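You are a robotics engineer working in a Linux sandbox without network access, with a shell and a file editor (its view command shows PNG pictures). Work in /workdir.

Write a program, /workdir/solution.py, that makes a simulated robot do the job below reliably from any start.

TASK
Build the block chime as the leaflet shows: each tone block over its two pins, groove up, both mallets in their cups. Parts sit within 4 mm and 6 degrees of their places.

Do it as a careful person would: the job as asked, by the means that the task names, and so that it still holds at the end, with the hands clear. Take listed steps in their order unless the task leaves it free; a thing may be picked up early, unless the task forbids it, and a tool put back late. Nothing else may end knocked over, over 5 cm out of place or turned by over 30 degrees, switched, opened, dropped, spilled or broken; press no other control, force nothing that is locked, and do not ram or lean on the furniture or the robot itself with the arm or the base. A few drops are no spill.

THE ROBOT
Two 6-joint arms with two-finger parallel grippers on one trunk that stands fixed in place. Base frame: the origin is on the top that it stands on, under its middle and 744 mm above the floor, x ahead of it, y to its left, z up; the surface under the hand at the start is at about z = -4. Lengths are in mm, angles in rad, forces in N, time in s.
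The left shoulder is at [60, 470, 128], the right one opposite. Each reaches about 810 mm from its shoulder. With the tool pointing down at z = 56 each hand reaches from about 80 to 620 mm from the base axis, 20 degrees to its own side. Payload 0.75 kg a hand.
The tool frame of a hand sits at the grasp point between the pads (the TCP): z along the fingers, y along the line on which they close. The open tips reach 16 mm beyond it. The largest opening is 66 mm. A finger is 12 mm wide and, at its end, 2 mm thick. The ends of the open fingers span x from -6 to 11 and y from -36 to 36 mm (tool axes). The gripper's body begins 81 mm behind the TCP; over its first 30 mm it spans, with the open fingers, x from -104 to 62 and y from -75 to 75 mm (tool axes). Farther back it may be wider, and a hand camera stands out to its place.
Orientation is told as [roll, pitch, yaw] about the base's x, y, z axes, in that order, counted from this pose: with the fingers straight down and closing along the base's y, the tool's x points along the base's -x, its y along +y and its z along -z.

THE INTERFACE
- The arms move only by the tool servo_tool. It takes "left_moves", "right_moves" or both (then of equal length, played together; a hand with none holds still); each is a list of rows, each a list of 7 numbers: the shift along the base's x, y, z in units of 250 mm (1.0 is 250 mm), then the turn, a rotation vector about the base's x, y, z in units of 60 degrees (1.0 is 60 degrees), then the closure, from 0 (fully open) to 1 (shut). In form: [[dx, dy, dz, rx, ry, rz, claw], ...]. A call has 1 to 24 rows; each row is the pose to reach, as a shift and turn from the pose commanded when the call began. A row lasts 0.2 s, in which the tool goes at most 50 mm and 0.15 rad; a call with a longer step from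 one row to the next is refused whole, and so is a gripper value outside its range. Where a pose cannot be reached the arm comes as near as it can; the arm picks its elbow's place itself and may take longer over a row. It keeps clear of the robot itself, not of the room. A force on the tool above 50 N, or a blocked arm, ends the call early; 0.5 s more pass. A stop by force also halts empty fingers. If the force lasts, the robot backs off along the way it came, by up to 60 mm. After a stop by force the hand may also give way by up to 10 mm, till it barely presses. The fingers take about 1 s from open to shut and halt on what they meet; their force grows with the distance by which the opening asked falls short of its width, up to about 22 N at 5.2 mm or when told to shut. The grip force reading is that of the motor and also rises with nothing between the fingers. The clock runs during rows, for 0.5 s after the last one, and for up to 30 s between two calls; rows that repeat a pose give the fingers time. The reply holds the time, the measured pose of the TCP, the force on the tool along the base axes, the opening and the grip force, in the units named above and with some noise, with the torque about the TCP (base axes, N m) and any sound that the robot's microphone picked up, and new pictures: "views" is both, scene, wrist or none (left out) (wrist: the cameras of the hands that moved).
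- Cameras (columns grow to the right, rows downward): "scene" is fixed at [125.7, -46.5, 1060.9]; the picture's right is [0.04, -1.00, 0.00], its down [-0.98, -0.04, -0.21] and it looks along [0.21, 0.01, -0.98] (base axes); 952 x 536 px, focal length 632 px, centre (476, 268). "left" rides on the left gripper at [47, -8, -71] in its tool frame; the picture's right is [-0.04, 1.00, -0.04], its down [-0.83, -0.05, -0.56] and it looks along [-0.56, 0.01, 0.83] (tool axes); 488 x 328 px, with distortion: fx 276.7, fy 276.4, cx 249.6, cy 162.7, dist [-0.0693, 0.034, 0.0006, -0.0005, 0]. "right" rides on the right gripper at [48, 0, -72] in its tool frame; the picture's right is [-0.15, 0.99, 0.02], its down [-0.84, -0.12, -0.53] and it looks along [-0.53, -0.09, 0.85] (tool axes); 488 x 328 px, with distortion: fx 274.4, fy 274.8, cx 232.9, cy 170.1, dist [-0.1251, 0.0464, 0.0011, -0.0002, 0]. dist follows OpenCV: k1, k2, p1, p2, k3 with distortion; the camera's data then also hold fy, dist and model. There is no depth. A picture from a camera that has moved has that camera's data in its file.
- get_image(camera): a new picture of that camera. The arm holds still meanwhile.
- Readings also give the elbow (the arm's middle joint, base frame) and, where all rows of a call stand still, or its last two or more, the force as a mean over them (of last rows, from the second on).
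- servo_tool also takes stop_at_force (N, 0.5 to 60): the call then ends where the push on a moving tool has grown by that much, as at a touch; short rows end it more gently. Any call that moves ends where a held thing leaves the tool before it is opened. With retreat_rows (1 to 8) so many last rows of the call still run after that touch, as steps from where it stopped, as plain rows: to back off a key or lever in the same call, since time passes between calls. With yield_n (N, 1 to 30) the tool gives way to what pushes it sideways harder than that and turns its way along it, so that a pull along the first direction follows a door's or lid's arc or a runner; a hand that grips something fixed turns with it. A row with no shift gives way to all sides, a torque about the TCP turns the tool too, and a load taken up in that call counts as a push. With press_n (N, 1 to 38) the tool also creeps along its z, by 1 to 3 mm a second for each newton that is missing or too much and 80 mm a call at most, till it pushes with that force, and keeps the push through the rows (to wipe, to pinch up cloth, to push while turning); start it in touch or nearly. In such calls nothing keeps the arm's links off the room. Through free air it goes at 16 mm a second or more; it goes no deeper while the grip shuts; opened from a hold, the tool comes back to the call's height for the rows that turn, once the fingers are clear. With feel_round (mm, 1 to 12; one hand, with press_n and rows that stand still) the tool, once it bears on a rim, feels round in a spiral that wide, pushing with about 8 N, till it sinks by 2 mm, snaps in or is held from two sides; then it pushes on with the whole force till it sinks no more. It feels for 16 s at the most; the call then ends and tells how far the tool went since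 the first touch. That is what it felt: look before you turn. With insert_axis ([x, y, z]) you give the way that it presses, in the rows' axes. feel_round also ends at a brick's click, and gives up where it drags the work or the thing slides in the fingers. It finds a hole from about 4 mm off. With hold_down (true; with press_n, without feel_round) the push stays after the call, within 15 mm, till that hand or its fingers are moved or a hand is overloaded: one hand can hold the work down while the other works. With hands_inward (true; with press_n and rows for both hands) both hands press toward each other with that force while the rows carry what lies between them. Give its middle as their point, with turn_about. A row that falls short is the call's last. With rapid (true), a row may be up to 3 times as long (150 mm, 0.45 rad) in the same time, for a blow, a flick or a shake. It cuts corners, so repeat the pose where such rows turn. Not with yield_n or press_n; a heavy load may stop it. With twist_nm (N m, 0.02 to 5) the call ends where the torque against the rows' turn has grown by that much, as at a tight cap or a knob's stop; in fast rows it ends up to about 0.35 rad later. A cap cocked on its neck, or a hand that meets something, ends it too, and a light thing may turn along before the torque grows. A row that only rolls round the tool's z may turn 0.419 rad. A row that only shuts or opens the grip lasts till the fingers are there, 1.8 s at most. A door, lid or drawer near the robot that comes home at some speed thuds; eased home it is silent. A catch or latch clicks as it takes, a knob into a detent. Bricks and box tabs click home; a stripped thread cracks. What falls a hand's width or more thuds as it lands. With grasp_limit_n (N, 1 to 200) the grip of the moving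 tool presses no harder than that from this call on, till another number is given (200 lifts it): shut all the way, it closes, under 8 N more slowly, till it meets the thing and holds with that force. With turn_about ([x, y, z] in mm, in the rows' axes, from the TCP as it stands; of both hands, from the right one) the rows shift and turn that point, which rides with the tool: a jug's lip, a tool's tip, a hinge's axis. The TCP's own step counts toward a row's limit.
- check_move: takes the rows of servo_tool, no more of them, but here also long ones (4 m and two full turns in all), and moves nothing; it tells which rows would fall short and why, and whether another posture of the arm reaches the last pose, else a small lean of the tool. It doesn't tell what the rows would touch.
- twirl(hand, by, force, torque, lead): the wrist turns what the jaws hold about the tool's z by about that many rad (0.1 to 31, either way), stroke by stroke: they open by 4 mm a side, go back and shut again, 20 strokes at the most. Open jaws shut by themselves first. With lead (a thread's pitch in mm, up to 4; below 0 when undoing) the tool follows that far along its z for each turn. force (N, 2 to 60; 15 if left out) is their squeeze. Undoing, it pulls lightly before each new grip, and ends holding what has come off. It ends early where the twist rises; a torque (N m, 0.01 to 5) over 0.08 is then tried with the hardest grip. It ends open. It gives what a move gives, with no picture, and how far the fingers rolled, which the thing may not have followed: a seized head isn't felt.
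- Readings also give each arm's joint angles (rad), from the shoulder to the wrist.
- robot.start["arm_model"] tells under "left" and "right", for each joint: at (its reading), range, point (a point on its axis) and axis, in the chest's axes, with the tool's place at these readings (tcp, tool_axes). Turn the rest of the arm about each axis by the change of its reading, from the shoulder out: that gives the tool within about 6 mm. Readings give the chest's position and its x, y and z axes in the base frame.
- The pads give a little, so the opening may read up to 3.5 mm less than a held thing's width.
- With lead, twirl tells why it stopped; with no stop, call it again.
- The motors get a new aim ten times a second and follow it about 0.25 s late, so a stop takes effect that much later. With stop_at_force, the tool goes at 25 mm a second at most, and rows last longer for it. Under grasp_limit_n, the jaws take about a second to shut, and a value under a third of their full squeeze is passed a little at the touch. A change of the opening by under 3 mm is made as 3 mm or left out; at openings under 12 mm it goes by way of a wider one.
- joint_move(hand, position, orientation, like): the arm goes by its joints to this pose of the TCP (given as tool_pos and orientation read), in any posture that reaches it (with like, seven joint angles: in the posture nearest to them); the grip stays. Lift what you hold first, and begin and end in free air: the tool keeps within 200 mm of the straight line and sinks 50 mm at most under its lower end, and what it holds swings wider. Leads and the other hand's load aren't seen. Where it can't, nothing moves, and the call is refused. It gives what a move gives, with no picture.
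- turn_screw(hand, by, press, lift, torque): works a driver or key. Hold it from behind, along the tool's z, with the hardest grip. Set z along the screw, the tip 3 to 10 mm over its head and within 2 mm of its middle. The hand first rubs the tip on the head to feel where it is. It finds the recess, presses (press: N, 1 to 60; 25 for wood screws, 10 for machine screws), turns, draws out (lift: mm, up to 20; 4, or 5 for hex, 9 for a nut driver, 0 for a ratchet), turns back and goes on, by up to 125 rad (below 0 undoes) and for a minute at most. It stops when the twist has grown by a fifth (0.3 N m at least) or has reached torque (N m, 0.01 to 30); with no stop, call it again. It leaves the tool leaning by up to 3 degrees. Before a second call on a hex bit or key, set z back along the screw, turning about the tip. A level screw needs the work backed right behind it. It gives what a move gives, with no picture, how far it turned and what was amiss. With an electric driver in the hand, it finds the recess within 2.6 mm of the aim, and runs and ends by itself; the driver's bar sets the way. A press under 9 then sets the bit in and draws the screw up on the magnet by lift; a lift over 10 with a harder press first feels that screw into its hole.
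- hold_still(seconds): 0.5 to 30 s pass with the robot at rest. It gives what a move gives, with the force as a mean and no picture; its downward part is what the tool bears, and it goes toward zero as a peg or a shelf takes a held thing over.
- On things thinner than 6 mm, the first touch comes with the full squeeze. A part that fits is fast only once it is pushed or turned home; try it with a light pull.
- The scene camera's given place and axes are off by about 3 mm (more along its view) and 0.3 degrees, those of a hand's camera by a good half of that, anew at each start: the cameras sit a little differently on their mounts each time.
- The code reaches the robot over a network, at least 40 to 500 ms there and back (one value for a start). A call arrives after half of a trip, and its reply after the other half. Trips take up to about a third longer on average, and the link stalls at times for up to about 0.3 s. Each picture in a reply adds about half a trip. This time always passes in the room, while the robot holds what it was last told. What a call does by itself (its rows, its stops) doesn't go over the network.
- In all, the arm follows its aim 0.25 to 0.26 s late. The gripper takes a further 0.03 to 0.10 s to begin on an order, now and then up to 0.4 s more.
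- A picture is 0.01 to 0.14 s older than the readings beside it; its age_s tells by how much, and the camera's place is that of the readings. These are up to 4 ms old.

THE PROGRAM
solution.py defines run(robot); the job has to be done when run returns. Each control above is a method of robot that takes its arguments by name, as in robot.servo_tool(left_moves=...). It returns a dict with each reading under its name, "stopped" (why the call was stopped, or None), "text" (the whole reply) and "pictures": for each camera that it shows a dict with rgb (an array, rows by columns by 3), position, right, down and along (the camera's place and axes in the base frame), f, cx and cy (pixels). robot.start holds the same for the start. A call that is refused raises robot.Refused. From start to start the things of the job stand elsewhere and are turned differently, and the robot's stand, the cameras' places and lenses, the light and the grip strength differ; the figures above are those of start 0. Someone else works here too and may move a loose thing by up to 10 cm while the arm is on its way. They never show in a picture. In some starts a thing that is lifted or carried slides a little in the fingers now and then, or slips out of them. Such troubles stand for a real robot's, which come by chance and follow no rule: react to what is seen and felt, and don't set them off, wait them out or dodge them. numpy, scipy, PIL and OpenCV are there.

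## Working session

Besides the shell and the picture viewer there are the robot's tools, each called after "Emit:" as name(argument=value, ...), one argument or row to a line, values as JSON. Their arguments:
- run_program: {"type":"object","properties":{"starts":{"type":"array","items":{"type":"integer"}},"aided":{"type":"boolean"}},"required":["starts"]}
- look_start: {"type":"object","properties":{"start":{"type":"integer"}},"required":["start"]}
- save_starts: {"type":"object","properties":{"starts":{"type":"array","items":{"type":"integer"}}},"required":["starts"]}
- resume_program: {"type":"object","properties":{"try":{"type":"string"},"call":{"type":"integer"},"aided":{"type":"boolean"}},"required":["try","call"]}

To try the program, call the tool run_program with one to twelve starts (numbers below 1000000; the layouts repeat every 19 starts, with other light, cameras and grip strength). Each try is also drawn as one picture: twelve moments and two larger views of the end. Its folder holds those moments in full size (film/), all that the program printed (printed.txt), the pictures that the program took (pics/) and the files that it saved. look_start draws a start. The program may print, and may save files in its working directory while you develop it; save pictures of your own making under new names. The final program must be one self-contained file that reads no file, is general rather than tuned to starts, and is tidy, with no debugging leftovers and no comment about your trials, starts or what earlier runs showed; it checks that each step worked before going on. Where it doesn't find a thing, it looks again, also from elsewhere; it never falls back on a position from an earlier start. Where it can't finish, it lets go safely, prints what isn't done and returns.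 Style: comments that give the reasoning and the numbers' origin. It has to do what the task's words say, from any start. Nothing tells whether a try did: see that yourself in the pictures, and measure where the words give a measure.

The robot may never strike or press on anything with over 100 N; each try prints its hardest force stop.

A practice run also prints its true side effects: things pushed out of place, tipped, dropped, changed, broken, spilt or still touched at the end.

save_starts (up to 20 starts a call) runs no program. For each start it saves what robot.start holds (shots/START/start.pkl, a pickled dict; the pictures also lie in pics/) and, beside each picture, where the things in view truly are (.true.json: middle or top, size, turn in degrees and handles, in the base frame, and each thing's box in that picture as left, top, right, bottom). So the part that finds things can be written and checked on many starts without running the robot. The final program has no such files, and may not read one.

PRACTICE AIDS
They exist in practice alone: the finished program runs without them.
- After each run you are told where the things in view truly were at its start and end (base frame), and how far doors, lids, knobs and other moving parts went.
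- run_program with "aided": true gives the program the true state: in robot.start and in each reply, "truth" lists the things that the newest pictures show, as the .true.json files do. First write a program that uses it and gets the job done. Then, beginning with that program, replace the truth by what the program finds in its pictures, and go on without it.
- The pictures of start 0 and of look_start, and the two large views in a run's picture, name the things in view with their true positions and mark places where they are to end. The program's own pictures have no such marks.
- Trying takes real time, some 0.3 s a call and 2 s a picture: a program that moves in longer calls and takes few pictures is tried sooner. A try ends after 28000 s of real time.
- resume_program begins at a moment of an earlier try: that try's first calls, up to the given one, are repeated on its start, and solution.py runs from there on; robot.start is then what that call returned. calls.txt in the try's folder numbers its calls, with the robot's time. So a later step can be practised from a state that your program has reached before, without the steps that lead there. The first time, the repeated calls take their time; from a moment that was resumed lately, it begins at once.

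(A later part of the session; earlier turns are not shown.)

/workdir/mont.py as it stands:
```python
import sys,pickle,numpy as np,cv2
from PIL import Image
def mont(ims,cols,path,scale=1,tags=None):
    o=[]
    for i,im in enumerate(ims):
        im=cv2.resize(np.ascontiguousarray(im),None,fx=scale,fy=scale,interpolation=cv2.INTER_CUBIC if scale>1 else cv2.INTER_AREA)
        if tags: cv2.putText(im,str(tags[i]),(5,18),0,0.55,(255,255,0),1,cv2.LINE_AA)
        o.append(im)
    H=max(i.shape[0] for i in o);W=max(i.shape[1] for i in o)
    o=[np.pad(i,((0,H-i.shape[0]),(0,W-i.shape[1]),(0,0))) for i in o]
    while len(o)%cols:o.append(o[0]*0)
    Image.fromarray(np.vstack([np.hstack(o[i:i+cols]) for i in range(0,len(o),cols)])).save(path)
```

```bash
cd /workdir && sed -n 331,700p src/d_job.py; cat src/z_dbg.py; cat build.py
```

```text
        room = skin((0, 0, 10), (part.half[0] * self.world.scale + 15, 40, 1), 6)
        boxes, spots = self.obstacles(part), []
        for x, y, yaw in itertools.product(range(120, 440, 20), range(-360, 200, 20), range(6)):
            stretch = sum(max(0, abs(norm((x, y) - arm.shoulder[:2]) - 400) - 130) for arm in arms)
            if stretch < 90:
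                pose = shift(x, y) @ turn(z=yaw * np.pi / 6)
                points = apply(pose, room)
                cells = ((points[:, :2] - corner) / CELL).astype(int)
                column, row = cells.clip(0, np.array(shown.shape[::-1]) - 1).T
                spots.append((300 * cluttered[row, column].mean() + stretch / 3
                              + max(0, 220 - norm((x, y))) / 5 - clearance(points, boxes, 20), pose))
        return [pose for _, pose in sorted(spots, key=lambda spot: spot[0])]

    # ---- handling

    def settle(self, arm, goal, probes, tolerance):
        """Repeat a short move till these points of the tool's frame are where they should be."""
        for _ in range(6):
            miss = apply(goal, probes) - apply(arm.pose(), probes)
            if norm(miss[:, :2], axis=1).max() < tolerance and abs(miss[:, 2]).max() < 1.5:
                return True
            arm.move(goal)
        return False

    def pick(self, arm, part, goal):
        """Take hold of a part and lift it.  Gives the goal, turned to suit the grasp."""
        world = self.world
        self.make_way_for(arm)
        self.calibrate(arm, part)

        # It may be moved while the hand is on its way: look from afar, then from close by.
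        for _ in range(4):
            plan = self.plan([arm], part, world.value[part], goal)
            if self.missing([part]) or not plan.arm:
                raise Setback(f"the {part.name} is not where the {arm.side} hand can take it")
            grasp, opening = plan.grasp, plan.opening
            DBG.log('PICK', part.name, arm.side, DBG.P(world.value[part]), 'cost', plan[0], 'grasp', DBG.P(grasp @ DOWN), 'open', opening)  #DBG
            arm.spread_fingers()
            self.stand_off(arm, world.value[part] @ grasp, 50, 40 if part in MALLETS else 120)
            picture, seen = self.look(arm)
            if part in seen:
                arm.opening = opening
                self.travel(arm, shift(z=32) @ world.value[part] @ grasp)
                picture, seen = self.look(arm)
                if part in seen:
                    break
            self.doubted.add(part)
            self.seek(self.gaze(arm, *world.value[part][:2, 3]), [part])
        else:
            raise Setback(f"the {part.name} is not seen clearly enough to take it")

        tool = world.value[part] @ grasp
        self.settle(arm, shift(z=20) @ tool, [(-30, 0, FINGERTIP), (30, 0, FINGERTIP)], 1.2)
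        for height in (7, 0):
            if arm.move(shift(z=height) @ tool, touching=True)[2] < -4.5:
                raise Setback(f"a finger met something beside the {part.name}")
        arm.grip(0)
        if not arm.grips(part):
            raise Setback(f"the fingers did not close on the {part.name}")
        arm.part, arm.hold = part, inv(arm.pose()) @ tool @ inv(plan.hold)
        DBG.log('  gap', arm.gap, 2 * part.half[1] * world.scale)  #DBG
        arm.move(shift(z=part.depth * world.scale + 10) @ tool)
        if part not in MALLETS:     # a stick's end cannot be told from its dark holder
            self.look(arm)
        return plan.goal

    def release(self, arm):
        """Open just enough not to push a neighbour, and rise clear."""
        part, tool = arm.part, arm.pose()
        arm.part = None
        sideways = 6 if part in MALLETS else 1.5        # a mallet comes to lean in its cup
        self.world.loosen(part, spread((sideways, sideways, 2), 1))
        self.world.value[part] = tool @ arm.hold
        arm.grip(arm.gap + 8)
        arm.follow([arm.drawn_in(shift(z=height) @ tool) for height in (8, 16, 28, 45)])

    def check(self, arm, part, tool):
        """Look at a part that was let go at this tool pose."""
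        arm.spread_fingers()
        self.doubted.add(part)
        for back, up in ((20, 60), (70, 60)) if part in MALLETS else ((50, 110), (-10, 90)):
            self.stand_off(arm, tool, back, up)
            self.look(arm)

    def lay_down(self, arm, spot):
        part = arm.part
        self.travel(arm, shift(z=35) @ spot @ inv(arm.hold))
        self.look(arm)
        tool = spot @ inv(arm.hold)
        for height in (24, 15, 7, -0.5):
            if arm.move(shift(z=height) @ tool, touching=height < 20)[2] < -5:
                break       # it rests on something
        self.release(arm)
        self.check(arm, part, tool)

    def fit(self, arm, number, planned):
        """Lower the held part into its seat, and let go once it is seen to be in."""
        world, part = self.world, arm.part
        depth, feet = part.depth * world.scale, part.feet * world.scale

        def seat():
            pose = self.seats(part)[number]
            angle = offset(planned, pose)[5]
            return pose @ turn(z=angle if part in MALLETS else np.pi * round(angle / np.pi))

        def tool(height):
            return shift(z=height) @ seat() @ inv(arm.hold)

        def look():
            """Where the part's feet are, counted from their seats."""
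            self.look(arm)
            if BASE in self.doubted:
                raise Setback("the base has moved")
            miss = apply(world.value[part], feet) - apply(seat(), feet)
            DBG.log('   feet', (miss - (0, 0, depth)).ravel())  #DBG
            return miss

        self.make_way_for(arm)
        back, up = (-15, 30) if part in MALLETS else (0.85 * part.half[0], 55)
        self.stand_off(arm, tool(depth), back, up)
        look()
        self.travel(arm, tool(depth + 14))
        look()
        # Should it not go in where it seems right, try a millimetre to each side.
        for aside in [(0, 0), (0, 0), (1, 0), (-1, 0), (0, 1), (0, -1)]:
            trial = shift(*seat()[:2, :2] @ aside)
            for _ in range(3):
                settled = self.settle(arm, trial @ tool(depth + 3), apply(arm.hold, feet),
                                      0.8 if part in MALLETS else 0.55)
                # So close to the cup, a stick's end would be mistaken for the bore's rim.
                if (settled if part in MALLETS
                        else norm(look()[:, :2] - trial[:2, 3], axis=1).max() < 0.8):
                    break
            # The arm gives way by 1 mm for 4 N, so this presses gently if it finds no hole.
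            arm.follow([trial @ tool(depth + height) for height in (1, -1, -3, -6)], touching=True)
            DBG.log('  probe F', arm.force)  #DBG
            self.jostle(part)
            miss = look()
            if miss[:, 2].max() < depth - 3 and abs(miss[:, :2]).max() < 6:
                break
            DBG.log('MISSED', part.name)  #DBG
            arm.move(shift(z=14 + depth - miss[:, 2].min()) @ arm.pose())
            look()
        else:
            raise Setback(f"the {part.name} does not go in")
        for height in (depth / 2 - 3, 0):
            if arm.move(tool(height), touching=True)[2] < -4:
                break
        self.jostle(part)
        let_go = arm.pose()
        self.release(arm)
        self.check(arm, part, let_go)
        DBG.log('PLACED', part.name, DBG.P(world.value[part]), (apply(world.value[part], feet) - apply(seat(), feet)).ravel(), self.sits_in(part, seat()))  #DBG

    def jostle(self, part):
        """After a touch the base may have slid, and what sits on it have shifted in its play."""
        chime = [other for other in self.chime() if other is not part]
        self.world.loosen_together(chime, 0.7, 0.2)
        for other in chime[1:]:
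            self.world.loosen(other, spread((0.3, 0.3, 0.05), (0.1, 0.02, 0.15)))

    def install(self, parts, number):
        """Bring one of these parts to that seat, by way of the table if no one grasp will do."""
        world = self.world
        goal = self.seats(parts[0])[number]
        plan = min((self.plan(self.arms, part, world.value[part], goal) for part in parts),
                   key=lambda plan: plan.cost)
        part = plan.part or parts[0]
        if plan.cost > 6 and part not in MALLETS:
            for spot in self.free_spots(self.overview(), part, self.arms)[:12]:
                onward = self.plan(self.arms, part, spot, goal)
                if onward.cost < plan.cost - 2:
                    first = self.plan(self.arms, part, world.value[part], spot)
                    if first.arm:
                        DBG.log('RELAY', part.name, DBG.P(spot), plan.cost, first.cost, onward.cost)  #DBG
                        self.lay_down(first.arm, self.pick(first.arm, part, spot))
                        plan = onward
                        break
        if not plan.arm:
            raise Setback(f"no hand can bring the {part.name} to its place")
        self.planned = self.pick(plan.arm, part, goal)
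        self.fit(plan.arm, number, self.planned)

    def recover(self):
        for arm in self.arms:
            if arm.part and not arm.grips(arm.part):
                self.world.value[arm.part] = arm.pose() @ arm.hold
                self.world.forget(arm.part)
                self.doubted.add(arm.part)
                arm.part = None
            if not arm.part:
                arm.grip(max(arm.opening, arm.gap + 8))
            if arm.pose()[2, 3] < CRUISE:
                arm.move(arm.drawn_in(shift(z=50) @ arm.pose()))

    def advance(self):
        """Do the next thing that is to be done; False if there is none."""
        held = [arm.part for arm in self.arms]
        self.survey([part for part in PARTS if part not in held])
        if self.missing([BASE]):
            raise Setback("the base was not found")
        self.calibrate(self.arms[0], BASE)
        if not self.open_places():
            return False
        parts, number = self.open_places()[0]
        for arm in self.arms:
            if arm.part:
                self.fit(arm, number, self.planned)
                return True
        for part in self.missing(parts + self.chime()):
            raise Setback(f"the {part.name} was not found")
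        self.install(parts, number)
        return True

    def finish(self):
        setbacks = 0
        for _ in range(16):
            try:
                if setbacks > 2 or not self.advance():
                    break
            except Setback as why:
                DBG.log('SETBACK', why)  #DBG
                setbacks += 1 + 2 * ('not found' in str(why))
                self.recover()
        self.overview()


def run(robot):
    Builder(robot).finish()


# ==== development only ====
import pickle, time, traceback
class DBG:
    ncc = {}; verbose = False; lines = []; edges = None; hook = None; ncall = 0
    @staticmethod
    def log(*a):
        with np.printoptions(precision=2, suppress=True, linewidth=200):
            s = f'[{DBG.ncall}] ' + ' '.join(f'{x:.2f}' if isinstance(x, (float, np.floating)) else str(x) for x in a)
        DBG.lines.append(s)
        if DBG.verbose: print(s)
    @staticmethod
    def P(T): return f'({T[0,3]:.1f},{T[1,3]:.1f},{T[2,3]:.1f} y{bearing(T[:3,0])/DEG:.1f} t{np.arccos(np.clip(T[2,2],-1,1))/DEG:.1f})'
    @staticmethod
    def S(s): return f'{s.hits}/{s.count}' + ('' if s.fits else '!') + ('' if min([1]+s.shares) > .7 else str([round(float(x),2) for x in s.shares]))
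    @staticmethod
    def cand(part, pose, value, s):
        DBG.log('   cand', part.name, DBG.ncc.get(pose.tobytes(), 0.), DBG.P(value[part]), 's', round(value['scale'][0], 3).__str__(), DBG.S(s))
    moves = []
    @staticmethod
    def look(b, arm, pic, sg):
        w = b.world
        s = ' '.join(f"{p.name.replace('first ','1').replace('second ','2')[:3]}:{DBG.S(x)}" for p, x in sg.items() if x.count)
        if arm and arm.part: DBG.log('  look', s, 'hold', DBG.P(DOWN @ arm.hold), 'd', offset(arm.hold, DBG.old) / spread(1, 1))
        else: DBG.log('  look', pic.camera, s, f's {w.scale:.4f}', *([w.value[arm.side, 'joints'] / DEG] if arm else []))
        DBG.snap(b)
    snaps = {}
    @staticmethod
    def snap(b):
        w = b.world; N = lambda k: getattr(k, 'name', k)
        DBG.snaps[DBG.ncall] = dict(value={N(k): v.copy() for k, v in w.value.items()}, rows={N(k): v for k, v in w.rows.items()}, cov=w.cov.copy(),
            known=[p.name for p in w.known], doubted=[p.name for p in b.doubted], leaflets=b.leaflets,
            arms=[dict(reading=a.reading, gap=a.gap, opening=a.opening, part=N(a.part), hold=a.hold, command=a.command, sag=a.sag, play=a.play, heading=a.heading, calibrated=a.calibrated) for a in b.arms])
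    @staticmethod
    def restore(b, sn):
        w = b.world; P = {p.name: p for p in PARTS}; K = lambda k: P.get(k, k)
        w.value = {K(k): v.copy() for k, v in sn['value'].items()}; w.rows = {K(k): v for k, v in sn['rows'].items()}; w.cov = sn['cov'].copy(); w.known = [P[k] for k in sn['known']]
        b.doubted = {P[k] for k in sn['doubted']}; b.leaflets = sn['leaflets']
        for a, d in zip(b.arms, sn['arms']): a.__dict__.update(d); a.part = P.get(a.part)

class Recorder:
    def __init__(s, robot): s.robot = robot; s.start = robot.start; s.Refused = robot.Refused; s.calls = []
    def __getattr__(s, name):
        def call(**kw):
            DBG.ncall += 1
            try: r = getattr(s.robot, name)(**kw)
            except s.Refused as e: s.calls.append((name, kw, str(e))); raise
            s.calls.append((name, kw, r)); return r
        return call
_run = run
def run(robot):
    rec = Recorder(robot); t0 = time.time()
    try:
        if 'RESUME' in globals():
            import base64, zlib
            rec.start, sn, DBG.ncall = pickle.loads(zlib.decompress(base64.b64decode(RESUME))); rec.calls = [('old', {}, '')] * DBG.ncall
            b = Builder(rec); DBG.restore(b, sn); globals().get('script', Builder.finish)(b)
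        else: _run(rec)
    except Exception: DBG.log('CRASH', traceback.format_exc()[-700:])
    DBG.log('END calls', DBG.ncall, 'pics', sum(c[0] == 'get_image' for c in rec.calls), 'real s', time.time() - t0, 'cpu', time.process_time())
    open('log.txt', 'w').write('\n'.join(DBG.lines) + '\n')
    def pack(r):
        if not isinstance(r, dict) or not r.get('pictures'): return r
        return dict(r, pictures={k: dict(p, rgb=cv2.imencode('.png', p['rgb'])[1]) for k, p in r['pictures'].items()})
    pickle.dump((rec.start, [(n, k, pack(r)) for n, k, r in rec.calls], DBG.moves, DBG.snaps), open('rec.pkl', 'wb'))
    print(DBG.lines[-1])
import glob,sys,re
fs=sorted(glob.glob('/workdir/src/[a-y]_*.py'));body=''.join(open(f).read() for f in fs)
dev=body+open('/workdir/src/z_dbg.py').read()
final=''.join(l for l in body.splitlines(True) if '#DBG' not in l)
open('/workdir/dev.py','w').write(dev);open('/workdir/final.py','w').write(final)
if sys.argv[1:2]==['resume']:    # build.py resume RUN:START CALL [script.py]
    import pickle,base64,zlib,numpy as np,replay,dev as D
    start,calls,moves,snaps=pickle.load(open(replay.folder(sys.argv[2])+'/rec.pkl','rb'));n=int(sys.argv[3]);sn=snaps[n]
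    start=dict(start,pictures={k:dict(p,rgb=np.zeros((9,9,3),np.uint8)) for k,p in start['pictures'].items()})
    for side,a in zip(('right','left'),sn['arms']):
        if 'command' not in a:
            class R: pass
            R.start=start;m=[m for m in moves if m[0]==side and m[7]<=n][-1]
            a.update(command=D.Arm(R,side,D.World()).tool_at(m[3]+m[4]+np.array([1.2,13,6,2.5,4,1.5])*1e-3*m[5]),sag=m[4],heading=m[5],calibrated=True)
    dev+='\nRESUME = %r\n'%base64.b64encode(zlib.compress(pickle.dumps((start,sn,n))))
    if len(sys.argv)>4: dev+=open(sys.argv[4]).read()
if len(sys.argv)>1: open('/workdir/solution.py','w').write(final if sys.argv[1]=='final' else dev)
```

```bash
cd /workdir && ls && cat ed.py lg replay.py scenes.py t_find.py t_plan.py; ls tries* runs* 2>/dev/null | head -40
```

```text
build.py
dev.py
ed.py
final.py
geo.py
kin.py
lg
lib0.py
mont.py
o1.txt
o2.txt
old
pics
plot.py
replay.py
runs
scenes.py
shots
solution.py
src
start0
t1.py
t_find.py
t_mv.py
t_plan.py
t_play.py
v
viz.py
zoom.py
def sub(f,a,b):
    f='/workdir/src/'+f;s=open(f).read();assert s.count(a)==1,(s.count(a),a);open(f,'w').write(s.replace(a,b))
def between(f,a,b,new):
    "replace from the start of a up to (not including) b"
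    f='/workdir/src/'+f;s=open(f).read();assert s.count(a)==1,(s.count(a),a);i=s.index(a);j=s.index(b,i+1) if b else len(s);open(f,'w').write(s[:i]+new+s[j:])
#!/bin/bash
# lg RUN:START from to [exclude]
awk -v a=$2 -v b=$3 '{n=substr($1,2)+0} n>=a&&n<=b' /workdir/runs/${1/:/_start}/log.txt | grep -v -E "${4:-zzzz}" | tr -s ' ' | sed -E 's/ s [0-9.]+ \[[^]]*\]$//' | cut -c1-${W:-170}
"""replay.py RUN calls... : replays a try with the program version that ran it (or dev.py with NEW=1) and draws overlays"""
import sys,os,pickle,glob,importlib.util,numpy as np,cv2
from viz import overlay;from mont import mont
def folder(run): return sorted(glob.glob('/workdir/runs/'+(run.replace(':','_start') if ':' in run else run+'*')))[-1]
def loadrec(run):
    start,calls,moves=pickle.load(open(folder(run)+'/rec.pkl','rb'))[:3]
    for n,k,r in calls:
        if isinstance(r,dict) and r.get('pictures'):
            for p in r['pictures'].values(): p['rgb']=cv2.imdecode(p['rgb'],1)
    return start,calls,moves
def state(run,n,cache={}):
    "the builder as it stood just after the look at call n, and that picture"
    import dev
    if run not in cache: cache[run]=loadrec(run),pickle.load(open(folder(run)+'/rec.pkl','rb'))[3]
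    (start,calls,_),snaps=cache[run];sn=snaps[n]
    class R:
        Refused=KeyError
        def check_move(s,**k): return dict(text='')
    r=R();r.start=start;b=dev.Builder(r);w=b.world;dev.DBG.restore(b,sn)
    cam=calls[n-1][1]['camera'];pic=dev.Picture(cam,calls[n-1][2]['pictures'][cam])
    if cam!='scene': pic.mask_fingers(w.value[cam,'mount'],w.arms[cam].gap)
    return b,pic
if __name__=='__main__':
    import dev
    ims=[];tags=[]
    for a in sys.argv[1:]:
        if ':' in a: run=a;continue
        b,pic=state(run,int(a));dev.DBG.edges=None
        if b.world.known and not os.environ.get('RAW'): b.world.match(pic,list(b.world.known))
        k=float(os.environ.get('K',1.3));ims.append(overlay(pic,dev.DBG.edges,k*(1 if pic.camera!='scene' else .512)));tags.append(run+' '+a)
    mont(ims,min(len(ims),int(4/k)),'v/m1.png',1,tags)
"""scenes.py RUN:START call ... : raw pictures (call 0 = first scene picture)"""
import sys,os,replay,cv2
from mont import mont
ims=[];tags=[]
for a in sys.argv[1:]:
    if ':' in a: run=a;calls=replay.loadrec(run)[1];continue
    n=int(a) or next(i+1 for i,c in enumerate(calls) if c[1].get('camera')=='scene')
    ims.append(list(calls[n-1][2]['pictures'].values())[0]['rgb']);tags.append(f'{run} {n}')
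mont(ims,int(os.environ.get('C',2)),'v/m1.png',float(os.environ.get('K',1)),tags)
import sys,time
from dev import *
from lib0 import load,truth,S
def tname(p): return 'chime base' if p is BASE else 'pinned rail' if p in RAILS else 'mallet' if p in MALLETS else p.name.split()[0]+' grooved tone block'
if __name__=='__main__':
  ss=[int(a) for a in sys.argv[1:] if a!='v'];DBG.verbose='v' in sys.argv
  for s in ss:
    st=load(s);tr=truth(s);w=World();pic=Picture('scene',st['pictures']['scene']);t0=time.time();out=[];DBG.lines=[]
    for p in PARTS:
        lie,sg=usual_lie(p,w.scale);ok=w.search(pic,p,[(x,sg) for x in likely_places(pic,w.camera(pic),p,lie,w.scale)])
        ts=[t for t in tr if t['name']==tname(p)]
        if ok and ts:
            e=min(norm(w.value[p][:2,3]-t['centre'][:2]) for t in ts);out.append(f'{e:.0f}' if e<16 else f'WRONG({p.name},{e:.0f})')
        else: out.append('?' if ok else '-'+p.name.replace('first ','').replace('second ','')[:3])
    t1=time.time();L=find_leaflets(pic,w.camera(pic))
    print(s,' '.join(out),f"s {w.scale:.3f}/{[t['size'][0]/299.3 for t in tr if t['name']=='chime base'][0]:.3f} {t1-t0:.0f}+{time.time()-t1:.0f}s",[l[12:] for l in DBG.lines if 'leaflet' in l],[(round(t['centre'][0]-t['size'][1]/2),t['centre'][1],t['size'][0]) for t in tr if t['name']=='leaflet'],flush=True)
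import sys,time
from dev import *
from lib0 import load,truth,S
from t_find import tname
class R:
    Refused=KeyError
    def check_move(s,**k): return dict(text='')
def setup(s):
    r=R();r.start=load(s);b=Builder(r);w=b.world;tr=truth(s)
    for k in (s+19,s-19):
        try: tr+=[t for t in truth(k) if not any(t['name']==u['name'] and norm(np.subtract(t['centre'][:2],u['centre'][:2]))<20 for u in tr)]
        except Exception: pass
    sc=[t for t in tr if t['name']=='chime base'][0]['size'][0]/299.3;w.value['scale'][0]=sc
    for p in PARTS:
        ts=[t for t in tr if t['name']==tname(p)]
        if not ts: print('no',p.name);continue
        t=ts[0];tr.remove(t);lie,sg=usual_lie(p,sc);w.set(p,shift(*t['centre'][:2])@turn(z=t['yaw']*DEG)@lie,sg);w.known.append(p)
    for t in tr:
        if t['name']=='leaflet':
            W=t['size'][0];half=np.array([.39*W,W/2+5,40]);b.leaflets.append((shift(*t['centre'][:2])@turn(z=(t['yaw']+90)*DEG)@shift(-t['size'][1]/2)@turn(y=-55*DEG)@shift(half[0],0,-40),half))
    return b
if __name__=='__main__':
  for s in [int(a) for a in sys.argv[1:]] or S:
   for flip in (0,1):
    b=setup(s);w=b.world;out=[];t0=time.time()
    if flip: w.value[BASE]=w.value[BASE]@turn(z=np.pi)
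    while b.open_places():
        parts,n=b.open_places()[0];goal=b.seats(parts[0])[n]
        plan,p=min([(b.plan(b.arms,p,w.value[p],goal),p) for p in parts],key=lambda e:e[0][0])
        f=lambda pl:f"{pl[1].side[0]}{pl[0]:.0f}" if pl.arm else 'X'
        o=f(plan)
        if plan[0]>9:
            spot=shift(250,0);o+='>'+f(b.plan(b.arms,p,w.value[p],shift(z=30)@spot))+f(b.plan(b.arms,p,shift(z=30)@spot,goal))
        out.append(o.ljust(8));w.value[p]=goal
    print(str(s).rjust(2),flip,' '.join(out),f'{time.time()-t0:.0f}s')
runs:
003_start5
004_start13
004_start17
004_start5
005_start13
005_start17
005_start2
006_start13
006_start2
008_start2
009_start2
010_start2
011_start2
012_start0
012_start15
012_start18
012_start3
012_start5
012_start6
```

```bash
cd /workdir && cp -r src old/src_012 && W=200 ./lg 012:18 0 200 'move|travel' | head -120
```

```text
[5] look scene s 1.0000
[5] leaflet 0.47 [544. -92.] 396
[5] leaflet 0.36 [512. 564.] 380
[5] cand base 0.50 (399.5,-161.8,0.0 y-90.2 t0.0) s 1.008 200/203
[5] cand first rail 0.59 (263.4,-52.6,0.0 y91.3 t0.0) s 1.008 115/116
[5] cand second rail 0.60 (263.4,-52.6,0.0 y91.3 t0.0) s 1.008 115/116
[5] cand second rail 0.47 (262.5,-11.4,-0.0 y91.3 t0.0) s 1.009 74/111[0.78, 0.5]
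[5] cand second rail 0.45 (264.4,-93.0,-0.0 y91.3 t0.0) s 1.008 77/115![0.4, 0.78]
[5] cand second rail 0.41 (186.9,-122.5,-0.0 y93.4 t0.0) s 1.009 58/117![0.0, 1.0]
[5] cand second rail 0.36 (184.6,-82.0,0.0 y93.3 t0.0) s 1.008 51/114![0.19, 0.53]
[5] cand red block 0.59 (468.8,147.3,-0.0 y0.2 t0.0) s 1.009 98/119![0.09, 1.0]
[5] cand red block 0.51 (380.2,-354.0,0.0 y4.0 t0.0) s 1.008 71/120![0.08, 1.0]
[5] cand red block 0.47 (497.0,147.3,-0.0 y0.1 t0.0) s 1.008 70/119![0.36, 0.0]
[5] cand red block 0.46 (289.8,141.6,0.0 y162.6 t0.0) s 1.007 32/120![0.25, 0.25]
[5] cand red block 0.45 (349.0,72.3,-0.0 y176.3 t0.0) s 1.009 84/116![1.0, 0.0]
[5] cand orange block 0.68 (474.8,147.6,-0.0 y0.3 t0.0) s 1.008 117/119
[5] cand yellow block 0.61 (479.7,147.5,-0.0 y0.2 t0.0) s 1.008 100/109
[5] cand yellow block 0.55 (359.4,71.7,-0.0 y176.4 t0.0) s 1.009 97/118![1.0, 0.1]
[5] cand yellow block 0.52 (452.6,147.4,0.0 y0.2 t0.0) s 1.008 80/104![0.36]
[5] cand yellow block 0.51 (391.2,-353.2,-0.0 y4.0 t0.0) s 1.009 78/120![0.0, 1.0]
[5] cand yellow block 0.47 (369.9,71.3,-0.0 y-3.6 t0.0) s 1.009 96/118![1.0, 0.08]
[5] cand green block 0.68 (364.5,71.4,-0.0 y176.3 t0.0) s 1.009 118/118
[5] cand blue block 0.47 (369.5,71.0,-0.0 y176.3 t0.0) s 1.009 102/104
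[5] cand blue block 0.43 (292.3,163.0,-0.0 y162.1 t0.0) s 1.009 94/120![1.0, 0.0]
[5] cand blue block 0.40 (359.7,71.8,-0.0 y-3.6 t0.0) s 1.009 99/102
[5] cand blue block 0.38 (401.1,-352.4,0.0 y4.0 t0.0) s 1.008 88/119![0.08, 1.0]
[5] cand blue block 0.38 (489.7,147.5,0.0 y0.2 t0.0) s 1.009 101/105
[5] cand purple block 0.58 (297.1,161.4,-0.0 y162.2 t0.0) s 1.009 120/120
[5] cand first mallet 0.57 (162.7,270.9,132.1 y-0.0 t0.0) s 1.008 8/28!
[5] cand first mallet 0.47 (214.4,272.5,132.2 y0.0 t0.0) s 1.008 6/27!
[5] cand first mallet 0.46 (679.9,-96.1,131.7 y0.0 t0.0) s 1.009 10/27!
[5] cand first mallet 0.44 (510.0,-40.3,131.8 y-0.0 t0.0) s 1.009 13/28
[5] cand first mallet 0.44 (571.9,22.3,132.4 y0.0 t0.0) s 1.007 5/28!
[5] cand second mallet 0.57 (162.7,270.9,132.1 y-0.0 t0.0) s 1.008 8/28!
[5] cand second mallet 0.47 (214.4,272.5,132.2 y0.0 t0.0) s 1.008 6/27!
[5] cand second mallet 0.46 (679.9,-96.1,131.7 y0.0 t0.0) s 1.009 10/27!
[5] cand second mallet 0.44 (510.0,-40.3,131.8 y-0.0 t0.0) s 1.009 13/28
[5] cand second mallet 0.44 (571.9,22.3,132.4 y0.0 t0.0) s 1.007 5/28!
[8] look right bas:62/62 1ra:155/155 ora:119/119 gre:118/118 pur:120/120
[8] cand second rail 0.71 (265.6,-48.5,-0.0 y91.3 t0.0) s 1.009 154/154
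[8] cand second rail 0.54 (266.5,-89.2,-0.0 y91.2 t0.0) s 1.009 107/133
[8] cand second rail 0.53 (264.7,-7.8,-0.0 y91.3 t0.0) s 1.009 103/140[0.82, 0.5]
[8] cand second rail 0.51 (188.8,-119.0,0.0 y93.1 t0.0) s 1.009 69/69
[8] cand second rail 0.45 (186.6,-78.4,0.0 y93.1 t0.0) s 1.009 56/57
[8] cand red block 0.56 (471.4,151.5,0.0 y0.2 t0.0) s 1.009 97/116![0.12, 1.0]
[8] cand red block 0.47 (294.2,143.6,0.0 y158.2 t0.0) s 1.009 17/106![0.0, 0.25]
[8] cand red block 0.46 (498.8,151.7,0.0 y0.2 t0.0) s 1.009 66/104![0.0]
[8] cand red block 0.45 (364.7,55.4,0.0 y176.2 t0.0) s 1.009 48/110![0.08, 0.2]
[8] cand red block 0.45 (388.9,413.7,-0.0 y-0.0 t0.0) s 1.009 3/26![0.43, 0.0]
[8] cand yellow block 0.59 (481.8,151.8,-0.0 y0.3 t0.0) s 1.009 100/103
[8] cand yellow block 0.51 (371.5,74.8,0.0 y176.4 t0.0) s 1.009 95/118![0.08, 1.0]
[8] cand yellow block 0.50 (453.7,151.7,-0.0 y0.2 t0.0) s 1.009 77/112![0.27, 0.14]
[8] cand yellow block 0.48 (481.6,151.7,-0.0 y-179.8 t0.0) s 1.009 100/102
[8] cand yellow block 0.48 (371.6,74.9,0.0 y-3.6 t0.0) s 1.009 95/115![1.0, 0.11]
[8] cand blue block 0.46 (361.4,75.5,0.0 y176.4 t0.0) s 1.009 99/107
[8] cand blue block 0.44 (294.3,166.8,-0.0 y162.3 t0.0) s 1.009 95/117![1.0, 0.0]
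[8] cand blue block 0.41 (361.5,75.5,-0.0 y-3.6 t0.0) s 1.009 99/107
[8] cand blue block 0.37 (381.5,413.7,-0.0 y0.4 t0.0) s 1.009 2/34![0.14, 0.11]
[8] cand blue block 0.37 (491.7,151.6,0.0 y0.2 t0.0) s 1.009 102/105
[8] cand first mallet 0.54 (253.4,187.5,132.0 y-0.0 t0.0) s 1.009 4/28!
[8] cand first mallet 0.48 (350.7,100.8,131.3 y-0.0 t0.0) s 1.009 12/28!
[8] cand first mallet 0.46 (299.3,102.4,132.2 y0.0 t0.0) s 1.009 13/28
[8] cand first mallet 0.46 (354.8,-146.7,131.5 y-0.0 t0.0) s 1.009 2/26!
[8] cand first mallet 0.45 (297.7,143.0,131.8 y0.0 t0.0) s 1.009 10/28!
[8] cand second mallet 0.54 (253.4,187.5,132.0 y-0.0 t0.0) s 1.009 4/28!
[8] cand second mallet 0.48 (350.7,100.8,131.3 y-0.0 t0.0) s 1.009 12/28!
[8] cand second mallet 0.46 (299.3,102.4,132.2 y0.0 t0.0) s 1.009 13/28
[8] cand second mallet 0.46 (354.8,-146.7,131.5 y-0.0 t0.0) s 1.009 2/26!
[8] cand second mallet 0.45 (297.7,143.0,131.8 y0.0 t0.0) s 1.009 10/28!
[12] look left bas:44/44 1ra:100/101 ora:114/114 gre:115/115 pur:8/8
[12] cand red block 0.68 (482.9,152.4,-0.0 y0.4 t0.0) s 1.009 91/114![1.0, 0.0]
[12] cand red block 0.53 (459.2,152.2,0.0 y0.4 t0.0) s 1.009 70/115![0.0, 0.29]
[12] cand red block 0.50 (510.8,152.6,-0.0 y0.4 t0.0) s 1.009 61/117![0.1, 0.0]
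[12] cand red block 0.47 (482.9,152.4,-0.0 y-179.6 t0.0) s 1.009 91/114![0.0, 1.0]
[12] cand red block 0.42 (382.3,74.9,-0.0 y176.5 t0.0) s 1.009 79/115![0.0, 1.0]
[12] cand yellow block 0.70 (482.8,152.4,-0.0 y0.4 t0.0) s 1.009 100/114![0.0, 1.0]
[12] cand yellow block 0.59 (454.4,152.2,-0.0 y0.4 t0.0) s 1.009 73/114![0.25, 0.0]
[12] cand yellow block 0.58 (511.3,152.6,-0.0 y0.4 t0.0) s 1.009 64/117![0.0, 0.0]
[12] cand yellow block 0.51 (372.2,75.5,-0.0 y176.5 t0.0) s 1.009 91/115![0.0, 1.0]
[12] cand yellow block 0.51 (500.8,152.5,-0.0 y-179.6 t0.0) s 1.009 76/117![0.17, 0.1]
[12] cand blue block 0.49 (372.1,75.5,-0.0 y176.5 t0.0) s 1.009 100/115![1.0, 0.0]
[12] cand blue block 0.43 (492.9,152.5,-0.0 y0.4 t0.0) s 1.009 99/117![0.0, 1.0]
[12] cand blue block 0.42 (462.7,152.3,-0.0 y0.4 t0.0) s 1.009 95/113![1.0, 0.0]
[12] cand blue block 0.41 (372.0,75.5,-0.0 y-3.4 t0.0) s 1.009 100/115![0.0, 1.0]
[12] cand blue block 0.37 (353.8,1.4,-0.0 y-0.1 t0.0) s 1.009 34/95![0.08]
[12] cand first mallet 0.66 (418.4,263.9,132.0 y-0.0 t0.0) s 1.009 5/28!
[12] cand first mallet 0.54 (694.4,-200.9,131.3 y-0.0 t0.0) s 1.009 5/16!
[12] cand first mallet 0.54 (682.5,-323.8,131.8 y0.0 t0.0) s 1.009 0/9!
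[12] cand first mallet 0.53 (429.7,82.6,132.1 y0.0 t0.0) s 1.009 7/12
[12] cand first mallet 0.44 (700.7,-142.6,131.6 y-0.0 t0.0) s 1.009 3/16!
[12] cand second mallet 0.66 (418.4,263.9,132.0 y-0.0 t0.0) s 1.009 5/28!
[12] cand second mallet 0.54 (694.4,-200.9,131.3 y-0.0 t0.0) s 1.009 5/16!
[12] cand second mallet 0.54 (682.5,-323.8,131.8 y0.0 t0.0) s 1.009 0/9!
[12] cand second mallet 0.53 (429.7,82.6,132.1 y0.0 t0.0) s 1.009 7/12
[12] cand second mallet 0.44 (700.7,-142.6,131.6 y-0.0 t0.0) s 1.009 3/16!
[15] look right bas:163/163 1ra:70/70
[15] cand red block 0.79 (381.1,-352.7,-0.1 y4.1 t0.0) s 1.01 92/92
[15] cand yellow block 0.74 (348.0,-470.7,-0.0 y110.6 t0.0) s 1.01 114/114
[15] cand blue block 0.51 (361.1,-354.2,-0.0 y4.1 t0.0) s 1.01 76/94![1.0, 0.0]
[15] cand blue block 0.49 (401.0,-351.3,-0.0 y4.1 t0.0) s 1.01 78/96![0.0, 1.0]
[15] cand blue block 0.36 (413.9,-505.3,-0.0 y2.3 t0.0) s 1.01 19/72![0.38]
[15] cand blue block 0.32 (411.2,-508.4,0.0 y174.1 t0.0) s 1.01 11/83![0.38]
[15] cand blue block 0.31 (344.5,-461.4,0.0 y110.6 t0.0) s 1.01 99/114![0.0, 1.0]
[15] cand first mallet 0.50 (370.8,-335.1,132.0 y0.0 t0.0) s 1.01 8/19!
[15] cand first mallet 0.44 (333.3,-335.0,131.9 y0.0 t0.0) s 1.01 9/25!
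[15] cand first mallet 0.44 (332.6,-497.3,131.9 y-0.0 t0.0) s 1.01 2/22!
[15] cand first mallet 0.44 (375.9,-294.7,131.6 y-0.0 t0.0) s 1.01 4/20!
[15] cand first mallet 0.41 (306.2,-296.2,132.0 y0.0 t0.0) s 1.01 0/20!
[15] cand second mallet 0.50 (370.8,-335.1,132.0 y0.0 t0.0) s 1.01 8/19!
[15] cand second mallet 0.44 (333.3,-335.0,131.9 y0.0 t0.0) s 1.01 9/25!
[15] cand second mallet 0.44 (332.6,-497.3,131.9 y-0.0 t0.0) s 1.01 2/22!
[15] cand second mallet 0.44 (375.9,-294.7,131.6 y-0.0 t0.0) s 1.01 4/20!
[15] cand second mallet 0.41 (306.2,-296.2,132.0 y0.0 t0.0) s 1.01 0/20!
[19] look left bas:75/77 1ra:78/79 ora:79/81 gre:120/120 pur:49/49 2ra:86/121[0.69, 0.58] red:7/7
[19] cand blue block 0.53 (362.7,76.3,-0.0 y176.4 t0.0) s 1.012 102/115![0.0, 1.0]
[19] cand blue block 0.45 (372.8,75.7,-0.0 y-3.5 t0.0) s 1.012 101/115![0.0, 1.0]
[19] cand blue block 0.40 (295.6,167.7,-0.0 y162.2 t0.0) s 1.012 45/45
[19] cand blue block 0.40 (463.7,152.5,0.0 y0.3 t0.0) s 1.012 87/99![1.0, 0.0]
[19] cand blue block 0.34 (538.4,-467.5,-0.0 y-0.0 t0.0) s 1.012 1/20![0.2]
[19] cand first mallet 0.66 (385.9,237.2,132.5 y0.0 t0.0) s 1.012 3/16!
```

```bash
cd /workdir && W=200 ./lg 012:6 140 200 | head -90
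```

```text
[141] look bas:6/6 1ra:0/1! 2ra:4/4 red:61/72 hold (1.4,0.0,-19.9 y0.0 t8.0) d [ 0.18 -0.01 -0.08 0.01 0. 0. ]
[141] feet [ 0.43 -1.12 12.28 0.45 -0.9 14.49]
[142] move (430.9,-29.5,77.1 y-179.4 t8.0) left [-0.48 0.09 -3.39 0.24 -0.32 0.55] F [10.2 12.7 -0.5]
[143] move (430.9,-29.5,77.1 y-179.4 t8.0) left [-0.15 0.25 -2.76 0.23 0.02 0.31] F [ 6.6 9. -0.7]
[144] move (430.9,-29.5,77.1 y-179.4 t8.0) left [ 0.47 -0.66 -1.21 -0.09 0.02 -0.19] F [10.8 12.5 0.7]
[145] move (430.9,-29.5,77.1 y-179.4 t8.0) left [-0.15 0.24 1.19 -0.09 0.02 -0.03] F [1.1 1.9 3.1]
[146] look bas:4/5 1ra:3/3 2ra:3/3 red:64/73 hold (1.4,-0.0,-19.8 y0.0 t8.0) d [ 0.01 -0.02 -0.03 0.02 0.02 0. ]
[146] feet [ 0.8 -0.19 1.61 0.8 -0.27 1.35]
[147] move (430.9,-29.5,77.1 y-179.4 t8.0) left [-0.19 -0.72 0.47 -0.16 -0.19 0.09] F [-8.6 -9.4 -2.3]
[148] move (430.9,-29.5,77.1 y-179.4 t8.0) left [ 0.23 -0.05 -1.09 -0.18 0.15 0.08] F [ 9.5 12.5 0.2]
[149] look bas:5/5 1ra:3/3 2ra:1/3! red:64/73 hold (1.3,-0.0,-19.8 y0.0 t8.0) d [ 0.04 -0.02 0.01 0.03 -0.02 0.01]
[149] feet [ 0.3 -0.01 4.28 0.3 0.2 3.8 ]
[150] probe F [1.2 2.3 1.7]
[151] look bas:5/5 1ra:7/7 2ra:1/1 red:60/72 hold (1.3,-0.1,-19.8 y0.1 t8.0) d [-0.01 -0.02 -0.02 0.01 0.04 -0.01]
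[151] feet [ 0.18 -0.18 -5.17 0.19 -0.64 -5.76]
[152] move T (430.8,-29.9,61.0 y-179.3 t8.0) left [ 0.14 0.15 0.18 0.24 -0.04 -0.04] F [1.5 1.3 3. ]
[153] move T (430.8,-29.9,53.9 y-179.3 t8.0) left [ 0.96 0.81 -0.19 0.24 -0.05 -0.18] F [-0.9 -1.9 1.9]
[155] travel right (455.0,-56.0,164.1 y-179.1 t7.9) room 18.00 ends 30.00 30.00 1 164.08
[157] pushed 89 322 [-5.5 1.82 -0. 0. 0. 0.16]
[157] look right bas:26/44 1ra:67/67 2ra:150/153 red:77/77 ora:0/6! gre:1/62![0.08]
[157] travel right (419.9,-30.9,144.1 y-179.1 t7.9) room 18.00 ends 30.00 30.00 1 144.08
[159] pushed 158 235 [ 5.68 -1.09 0. 0. 0. -0.22]
[159] look right bas:20/20 1ra:58/58 2ra:2/2 red:66/66 ora:27/27 gre:62/62
[159] PLACED red block (432.3,-30.6,34.4 y-179.2 t0.1) [-0.04 -0.97 0.43 -0.03 -1.08 0.16] True
[159] travel right (280.0,-680.0,280.0 y-40.1 t0.0) room 18.00 ends 30.00 30.00 3 280.00
[163] look scene bas:139/162 1ra:111/113 2ra:99/105 red:86/86 ora:120/120 gre:91/91 blu:119/119 pur:97/97 1ma:25/28 2ma:27/27 yel:96/96 s 0.9289
[163] RELAY orange block (220.0,-40.0,0.0 y0.0 t0.0) 15.38 0.53 0.39
[163] travel left (362.7,191.6,230.0 y-42.6 t0.0) room 18.00 ends 30.00 30.00 3 281.40
[165] look left bas:25/25 2ra:38/40 red:48/48 ora:120/120 gre:119/119 pur:5/5
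[165] travel left (372.8,218.6,191.1 y-105.6 t17.2) room 18.00 ends 30.00 30.00 1 191.07
[167] look left bas:77/82 1ra:52/53 2ra:58/65 red:75/75 ora:120/120 gre:59/59 blu:25/26 pur:92/92
[167] travel left (328.4,223.4,169.1 y-42.6 t20.1) room 18.00 ends 30.00 30.00 1 169.09
[169] look left bas:23/23 2ra:28/30 red:44/44 ora:120/120 gre:120/120 pur:2/2
[169] travel left (336.6,179.7,191.1 y20.4 t17.2) room 18.00 ends 30.00 30.00 1 191.07
[171] look left bas:37/37 1ra:3/3 2ra:61/61 red:84/84 ora:115/115 gre:3/3 pur:119/119
[171] PICK orange block left (413.4,145.2,-0.1 y33.3 t0.1) cost 0.53 grasp (0.0,0.0,20.0 y0.0 t0.0) open 38.15
[171] travel left (371.6,117.7,139.9 y33.3 t0.1) room 18.00 ends 30.00 30.00 1 139.95
[173] look left bas:27/27 2ra:6/6 red:6/6 ora:120/120 gre:1/1 pur:117/117
[173] travel left (413.3,145.3,51.9 y33.3 t0.1) room 16.55 ends 30.00 28.55 1 51.95
[175] look left ora:0/97![0.0] pur:30/30
[175] travel left (364.7,189.9,220.0 y-42.6 t0.0) room 18.00 ends 27.75 30.00 1 220.00
[177] look left bas:26/26 2ra:38/42 red:50/50 ora:1/120![0.0, 0.08] gre:119/119
[177] cand orange block 0.00 (412.6,146.5,-0.4 y33.4 t0.2) s 0.929 44/120![0.0, 0.0]
[177] cand orange block 0.69 (456.6,175.6,-0.0 y33.4 t0.0) s 0.929 97/97
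[177] cand orange block 0.55 (433.3,160.2,-0.0 y33.4 t0.0) s 0.929 64/119![0.0, 0.0]
[177] cand orange block 0.54 (260.3,67.2,-0.0 y49.0 t0.0) s 0.929 88/119![0.0, 1.0]
[177] cand orange block 0.45 (460.0,-66.2,0.0 y0.0 t0.0) s 0.929 0/0!
[177] cand orange block 0.45 (479.2,190.4,-0.0 y33.3 t0.0) s 0.929 57/77![0.0]
[177] SETBACK the orange block is not where the left hand can take it
[179] travel left (364.8,189.9,220.0 y-42.6 t0.0) room 18.00 ends 30.00 30.00 1 220.00
[181] look left bas:25/25 2ra:39/40 red:48/48 ora:0/120![0.0, 0.0] gre:119/119 pur:2/2
[181] cand orange block 0.00 (412.6,146.5,-0.3 y33.4 t0.1) s 0.929 44/120![0.0, 0.0]
[181] cand orange block 0.70 (456.7,175.6,-0.0 y33.4 t0.0) s 0.929 99/99
[181] cand orange block 0.54 (260.2,67.2,-0.0 y49.0 t0.0) s 0.929 88/119![0.0, 1.0]
[181] cand orange block 0.53 (434.3,160.8,-0.0 y33.4 t0.0) s 0.929 64/120![0.0, 0.0]
[181] cand orange block 0.48 (480.1,191.1,-0.0 y33.4 t0.0) s 0.929 60/84![0.0]
[181] cand orange block 0.47 (461.2,-65.0,0.0 y0.0 t0.0) s 0.929 0/0!
[181] travel left (330.0,500.0,280.0 y0.0 t0.0) room 18.00 ends 30.00 30.00 3 280.00
[183] look scene bas:140/162 1ra:109/112 2ra:99/105 red:86/86 ora:44/120![0.0, 0.0] gre:91/91 blu:119/119 pur:97/97 1ma:25/28 2ma:26/27 yel:96/96 s 0.9289
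[183] cand orange block 0.77 (456.6,175.5,0.0 y33.4 t0.0) s 0.929 120/120
[184] look scene bas:139/161 1ra:109/112 2ra:100/105 red:86/86 ora:120/120 gre:91/91 blu:119/119 pur:97/97 1ma:26/28 2ma:27/27 yel:96/96 s 0.9289
[184] RELAY orange block (220.0,-40.0,0.0 y0.0 t0.0) inf 0.51 0.39
[184] PICK orange block left (456.6,175.5,0.0 y33.4 t0.0) cost 0.51 grasp (0.0,0.0,20.0 y0.0 t0.0) open 38.15
[184] travel left (414.8,148.0,140.0 y33.4 t0.0) room 18.00 ends 30.00 30.00 3 283.17
[187] look left bas:13/13 ora:120/120 pur:117/117
[187] travel left (456.6,175.6,52.0 y33.4 t0.0) room 16.58 ends 30.00 28.58 1 51.97
[189] look left ora:98/98 pur:29/29
[190] move (456.7,175.6,40.0 y33.4 t0.0) left [ 2.34 -1.71 4.12 -0.38 -0.03 0.22] F [-5.7 4.4 -0.3]
[191] move (456.7,175.6,40.0 y33.4 t0.0) left [ 0.81 -1.16 0.31 -0.1 -0.33 -0.12] F [-7. 5. -0.1]
[192] move (456.7,175.6,40.0 y33.4 t0.0) left [-0.49 -0.16 0.26 0.11 -0.04 0.11] F [-3.8 3.6 1.4]
[193] move T (456.7,175.6,27.0 y33.4 t0.0) left [ 1.69 -1.74 -0.88 -0.11 -0.12 -0.02] F [1. 0.1 2.2]
[194] move T (456.7,175.6,20.0 y33.4 t0.0) left [-1.33 0.64 -2.46 0.29 0.5 -0.09] F [-0.6 0.9 0.9]
[195] gap 23.50 24.15
[196] move (456.7,175.6,50.1 y33.4 t0.0) left [ 1.14 0.06 -0.62 0.13 -0.05 -0.16] F [ 0.2 0.3 -4.4]
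[197] look ora:86/86 hold (-0.3,0.1,-22.5 y0.1 t0.5) d [-0.5 -1.11 0.06 -0.03 -0.2 -0.2 ]
[197] travel left (220.2,-39.9,57.5 y-0.1 t0.5) room 15.75 ends 25.95 30.00 3 97.50
[199] look bas:3/9! ora:85/86 gre:38/38 hold (-0.3,0.2,-22.5 y0.1 t0.5) d [ 0.03 0.03 0.02 0.01 -0.04 0.01]
[200] move (220.3,-40.0,46.5 y-0.1 t0.5) left [-0.73 -1.02 0.08 -0.09 -0.1 -0.2 ] F [ 0.9 -0.8 2. ]
```

```bash
cd /workdir && W=190 ./lg 012:6 200 420 'cand' | grep -E 'SETBACK|PICK|PLACED|RELAY|MISSED|END|gap' ; W=190 ./lg 012:6 330 420 'cand' | head -70
```

```text
[211] PICK orange block right (220.1,-40.4,-0.8 y-0.2 t0.1) cost 0.39 grasp (0.0,0.0,20.0 y0.0 t0.0) open 38.15
[222] gap 23.50 24.15
[243] PLACED orange block (432.9,-66.4,34.9 y0.9 t0.3) [-0.18 -0.53 1.07 -0.18 -0.41 0.47] True
[243] PICK yellow block right (510.5,-511.5,0.1 y165.3 t0.0) cost 0.17 grasp (0.0,0.0,20.0 y180.0 t0.0) open 38.15
[252] gap 23.50 24.15
[272] PLACED yellow block (433.3,-102.4,35.1 y-179.3 t0.5) [-0.02 0.52 0.58 -0.03 0.83 1.38] True
[272] PICK green block right (266.7,74.6,-0.1 y49.0 t0.1) cost 1.39 grasp (0.0,0.0,20.0 y0.0 t0.0) open 38.16
[281] gap 23.50 24.16
[301] PLACED green block (433.8,-140.3,34.6 y0.6 t0.4) [-0.11 0.29 0.56 -0.1 -0.1 0.42] True
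[301] PICK blue block right (517.7,-383.7,-0.0 y108.0 t0.0) cost 0.40 grasp (0.0,0.0,20.0 y180.0 t0.0) open 38.16
[309] gap 23.50 24.16
[332] PLACED blue block (433.9,-178.3,34.6 y-179.3 t0.1) [-0.08 -0.72 0.35 -0.08 -0.57 0.57] True
[335] RELAY purple block (220.0,-20.0,0.0 y0.0 t0.0) inf 8.45 0.35
[335] PICK purple block left (584.2,203.5,0.2 y33.9 t0.1) cost 8.45 grasp (0.0,4.1,22.6 y0.0 t16.0) open 38.16
[345] gap 25.30 24.16
[350] SETBACK the purple block is not seen in the fingers
[355] SETBACK the purple block is not seen in the fingers
[360] END calls 360 pics 110 real s 502.70 cpu 53.79
[330] look right bas:98/106 1ra:50/51 2ra:41/42 red:33/33 ora:34/34 gre:89/89 blu:91/91 yel:65/65
[330] travel right (443.3,-178.3,142.2 y0.7 t0.5) room 18.00 ends 30.00 30.00 1 142.18
[332] look right bas:43/43 2ra:46/46 red:5/5 ora:38/38 gre:67/67 blu:68/68 yel:45/45
[332] PLACED blue block (433.9,-178.3,34.6 y-179.3 t0.1) [-0.08 -0.72 0.35 -0.08 -0.57 0.57] True
[332] travel right (280.0,-680.0,280.0 y-40.1 t0.0) room 18.00 ends 30.00 30.00 3 280.00
[335] look scene bas:131/157 1ra:52/62 2ra:48/58[1.0, 0.62] red:87/87 ora:84/84 gre:84/84 blu:85/85 pur:97/97 1ma:25/28 2ma:26/27 yel:83/83 s 0.9293
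[335] RELAY purple block (220.0,-20.0,0.0 y0.0 t0.0) inf 8.45 0.35
[335] PICK purple block left (584.2,203.5,0.2 y33.9 t0.1) cost 8.45 grasp (0.0,4.1,22.6 y0.0 t16.0) open 38.16
[335] travel left (540.4,179.0,142.9 y33.9 t16.0) room 18.00 ends 30.00 30.00 3 287.60
[338] look left pur:97/97
[338] travel left (582.0,206.8,54.9 y33.9 t16.0) room 11.66 ends 30.00 23.66 1 54.92
[340] look left pur:113/114
[341] move (582.1,206.8,43.0 y33.9 t16.0) left [ 1.29 -0.93 2.34 -0.45 0.04 0.11] F [ 1.7 -0.5 2.2]
[342] move (582.1,206.8,43.0 y33.9 t16.0) left [ 0.19 1.05 0.41 -0.08 0.01 0.11] F [-10. 2.9 0. ]
[343] move T (582.1,206.8,30.0 y33.9 t16.0) left [ 0.81 0.9 -0.14 0.03 -0.17 0.09] F [ 1.5 -0.5 3.2]
[344] move T (582.1,206.8,23.0 y33.9 t16.0) left [ 0.78 0.57 -0.74 0.05 -0. 0.08] F [ 1.7 -1. 2.8]
[345] gap 25.30 24.16
[346] move (582.1,206.8,53.2 y33.9 t16.0) left [ 0.64 1.07 -0.44 0.14 -0.28 -0.27] F [ 1.7 -0.3 -4.5]
[347] look pur:71/105[0.75, 0.5] hold (1.9,-1.1,-23.7 y0.1 t0.9) d [-0.36 -1.66 0.07 -0.17 -0.58 -0.03]
[347] travel left (218.5,-18.7,58.7 y-0.1 t0.9) room 6.44 ends 26.92 30.00 3 98.71
[350] in hand? 0 0 0.00 62/106![0.75, 0.42]
[350] in hand? 0 0 -0.14 53/105![0.42, 0.3]
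[350] in hand? 0 0 0.14 62/108![0.75, 0.08]
[350] in hand? 0 0 -0.31 27/107![0.17, 0.0]
[350] in hand? 0 0 0.31 34/103![0.67, 0.17]
[350] in hand? 0 8 0.00 68/107![0.42, 0.33]
[350] in hand? -12 0 0.00 47/108![0.17, 0.08]
[350] in hand? 12 0 0.00 48/99![0.14, 0.17]
[350] in hand? 0 8 -0.14 50/107![0.08, 0.45]
[350] in hand? 0 8 0.14 47/108![0.58, 0.17]
[350] in hand? 0 8 -0.31 26/111![0.08, 0.08]
[350] in hand? 0 8 0.31 33/106![0.75, 0.0]
[350] in hand? -12 0 -0.14 35/107![0.17, 0.17]
[350] in hand? -12 0 0.14 43/107![0.0, 0.25]
[350] in hand? -12 0 -0.31 28/106![0.17, 0.3]
[350] in hand? -12 0 0.31 30/105![0.0, 0.08]
[350] in hand? -12 8 0.00 55/106![0.0, 0.33]
[350] in hand? 12 0 -0.14 34/99![0.14, 0.17]
[350] in hand? 12 0 0.14 31/95![0.2, 0.17]
[350] in hand? 12 0 -0.31 29/99![0.14, 0.17]
[350] in hand? 12 0 0.31 20/93![0.2, 0.0]
[350] in hand? 12 8 0.00 39/97![0.2, 0.08]
[350] in hand? -12 8 -0.14 36/102![0.0, 0.1]
[350] in hand? -12 8 0.14 48/107![0.0, 0.25]
[350] in hand? -12 8 -0.31 26/110![0.25, 0.0]
[350] in hand? -12 8 0.31 29/106![0.17, 0.42]
[350] in hand? 12 8 -0.14 34/99![0.14, 0.17]
[350] in hand? 12 8 0.14 34/97![0.2, 0.0]
[350] in hand? 12 8 -0.31 26/101![0.14, 0.09]
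[350] in hand? 12 8 0.31 21/96![0.17, 0.0]
[350] SETBACK the purple block is not seen in the fingers
[352] move (216.2,-18.3,110.0 y-0.5 t0.5) left [-0.23 1.41 0.47 0.05 0.08 0.19] F [ 0.9 -4.4 -2.5]
[352] travel left (360.0,-14.1,132.9 y-179.2 t0.9) room 18.00 ends 30.00 30.00 3 132.93
[355] in hand? 0 0 0.00 51/103![0.33, 0.42]
[355] in hand? 0 0 -0.14 58/103![0.42, 0.25]
[355] in hand? 0 0 0.14 46/104![0.75, 0.0]
[355] in hand? 0 0 -0.31 27/100![0.33, 0.08]
[355] in hand? 0 0 0.31 27/96![0.57, 0.0]
[355] in hand? 0 8 0.00 59/103![0.42, 0.33]
[355] in hand? -12 0 0.00 44/105![0.17, 0.08]
[355] in hand? 12 0 0.00 42/94![0.14, 0.33]
[355] in hand? 0 8 -0.14 53/103![0.25, 0.42]
[355] in hand? 0 8 0.14 46/104![0.58, 0.17]
[355] in hand? 0 8 -0.31 25/102![0.08, 0.08]
[355] in hand? 0 8 0.31 29/104![0.67, 0.0]
[355] in hand? -12 0 -0.14 30/102![0.22, 0.0]
[355] in hand? -12 0 0.14 41/104![0.0, 0.25]
[355] in hand? -12 0 -0.31 22/104![0.18, 0.0]
[355] in hand? -12 0 0.31 31/102![0.0, 0.08]
[355] in hand? -12 8 0.00 51/103![0.0, 0.33]
```

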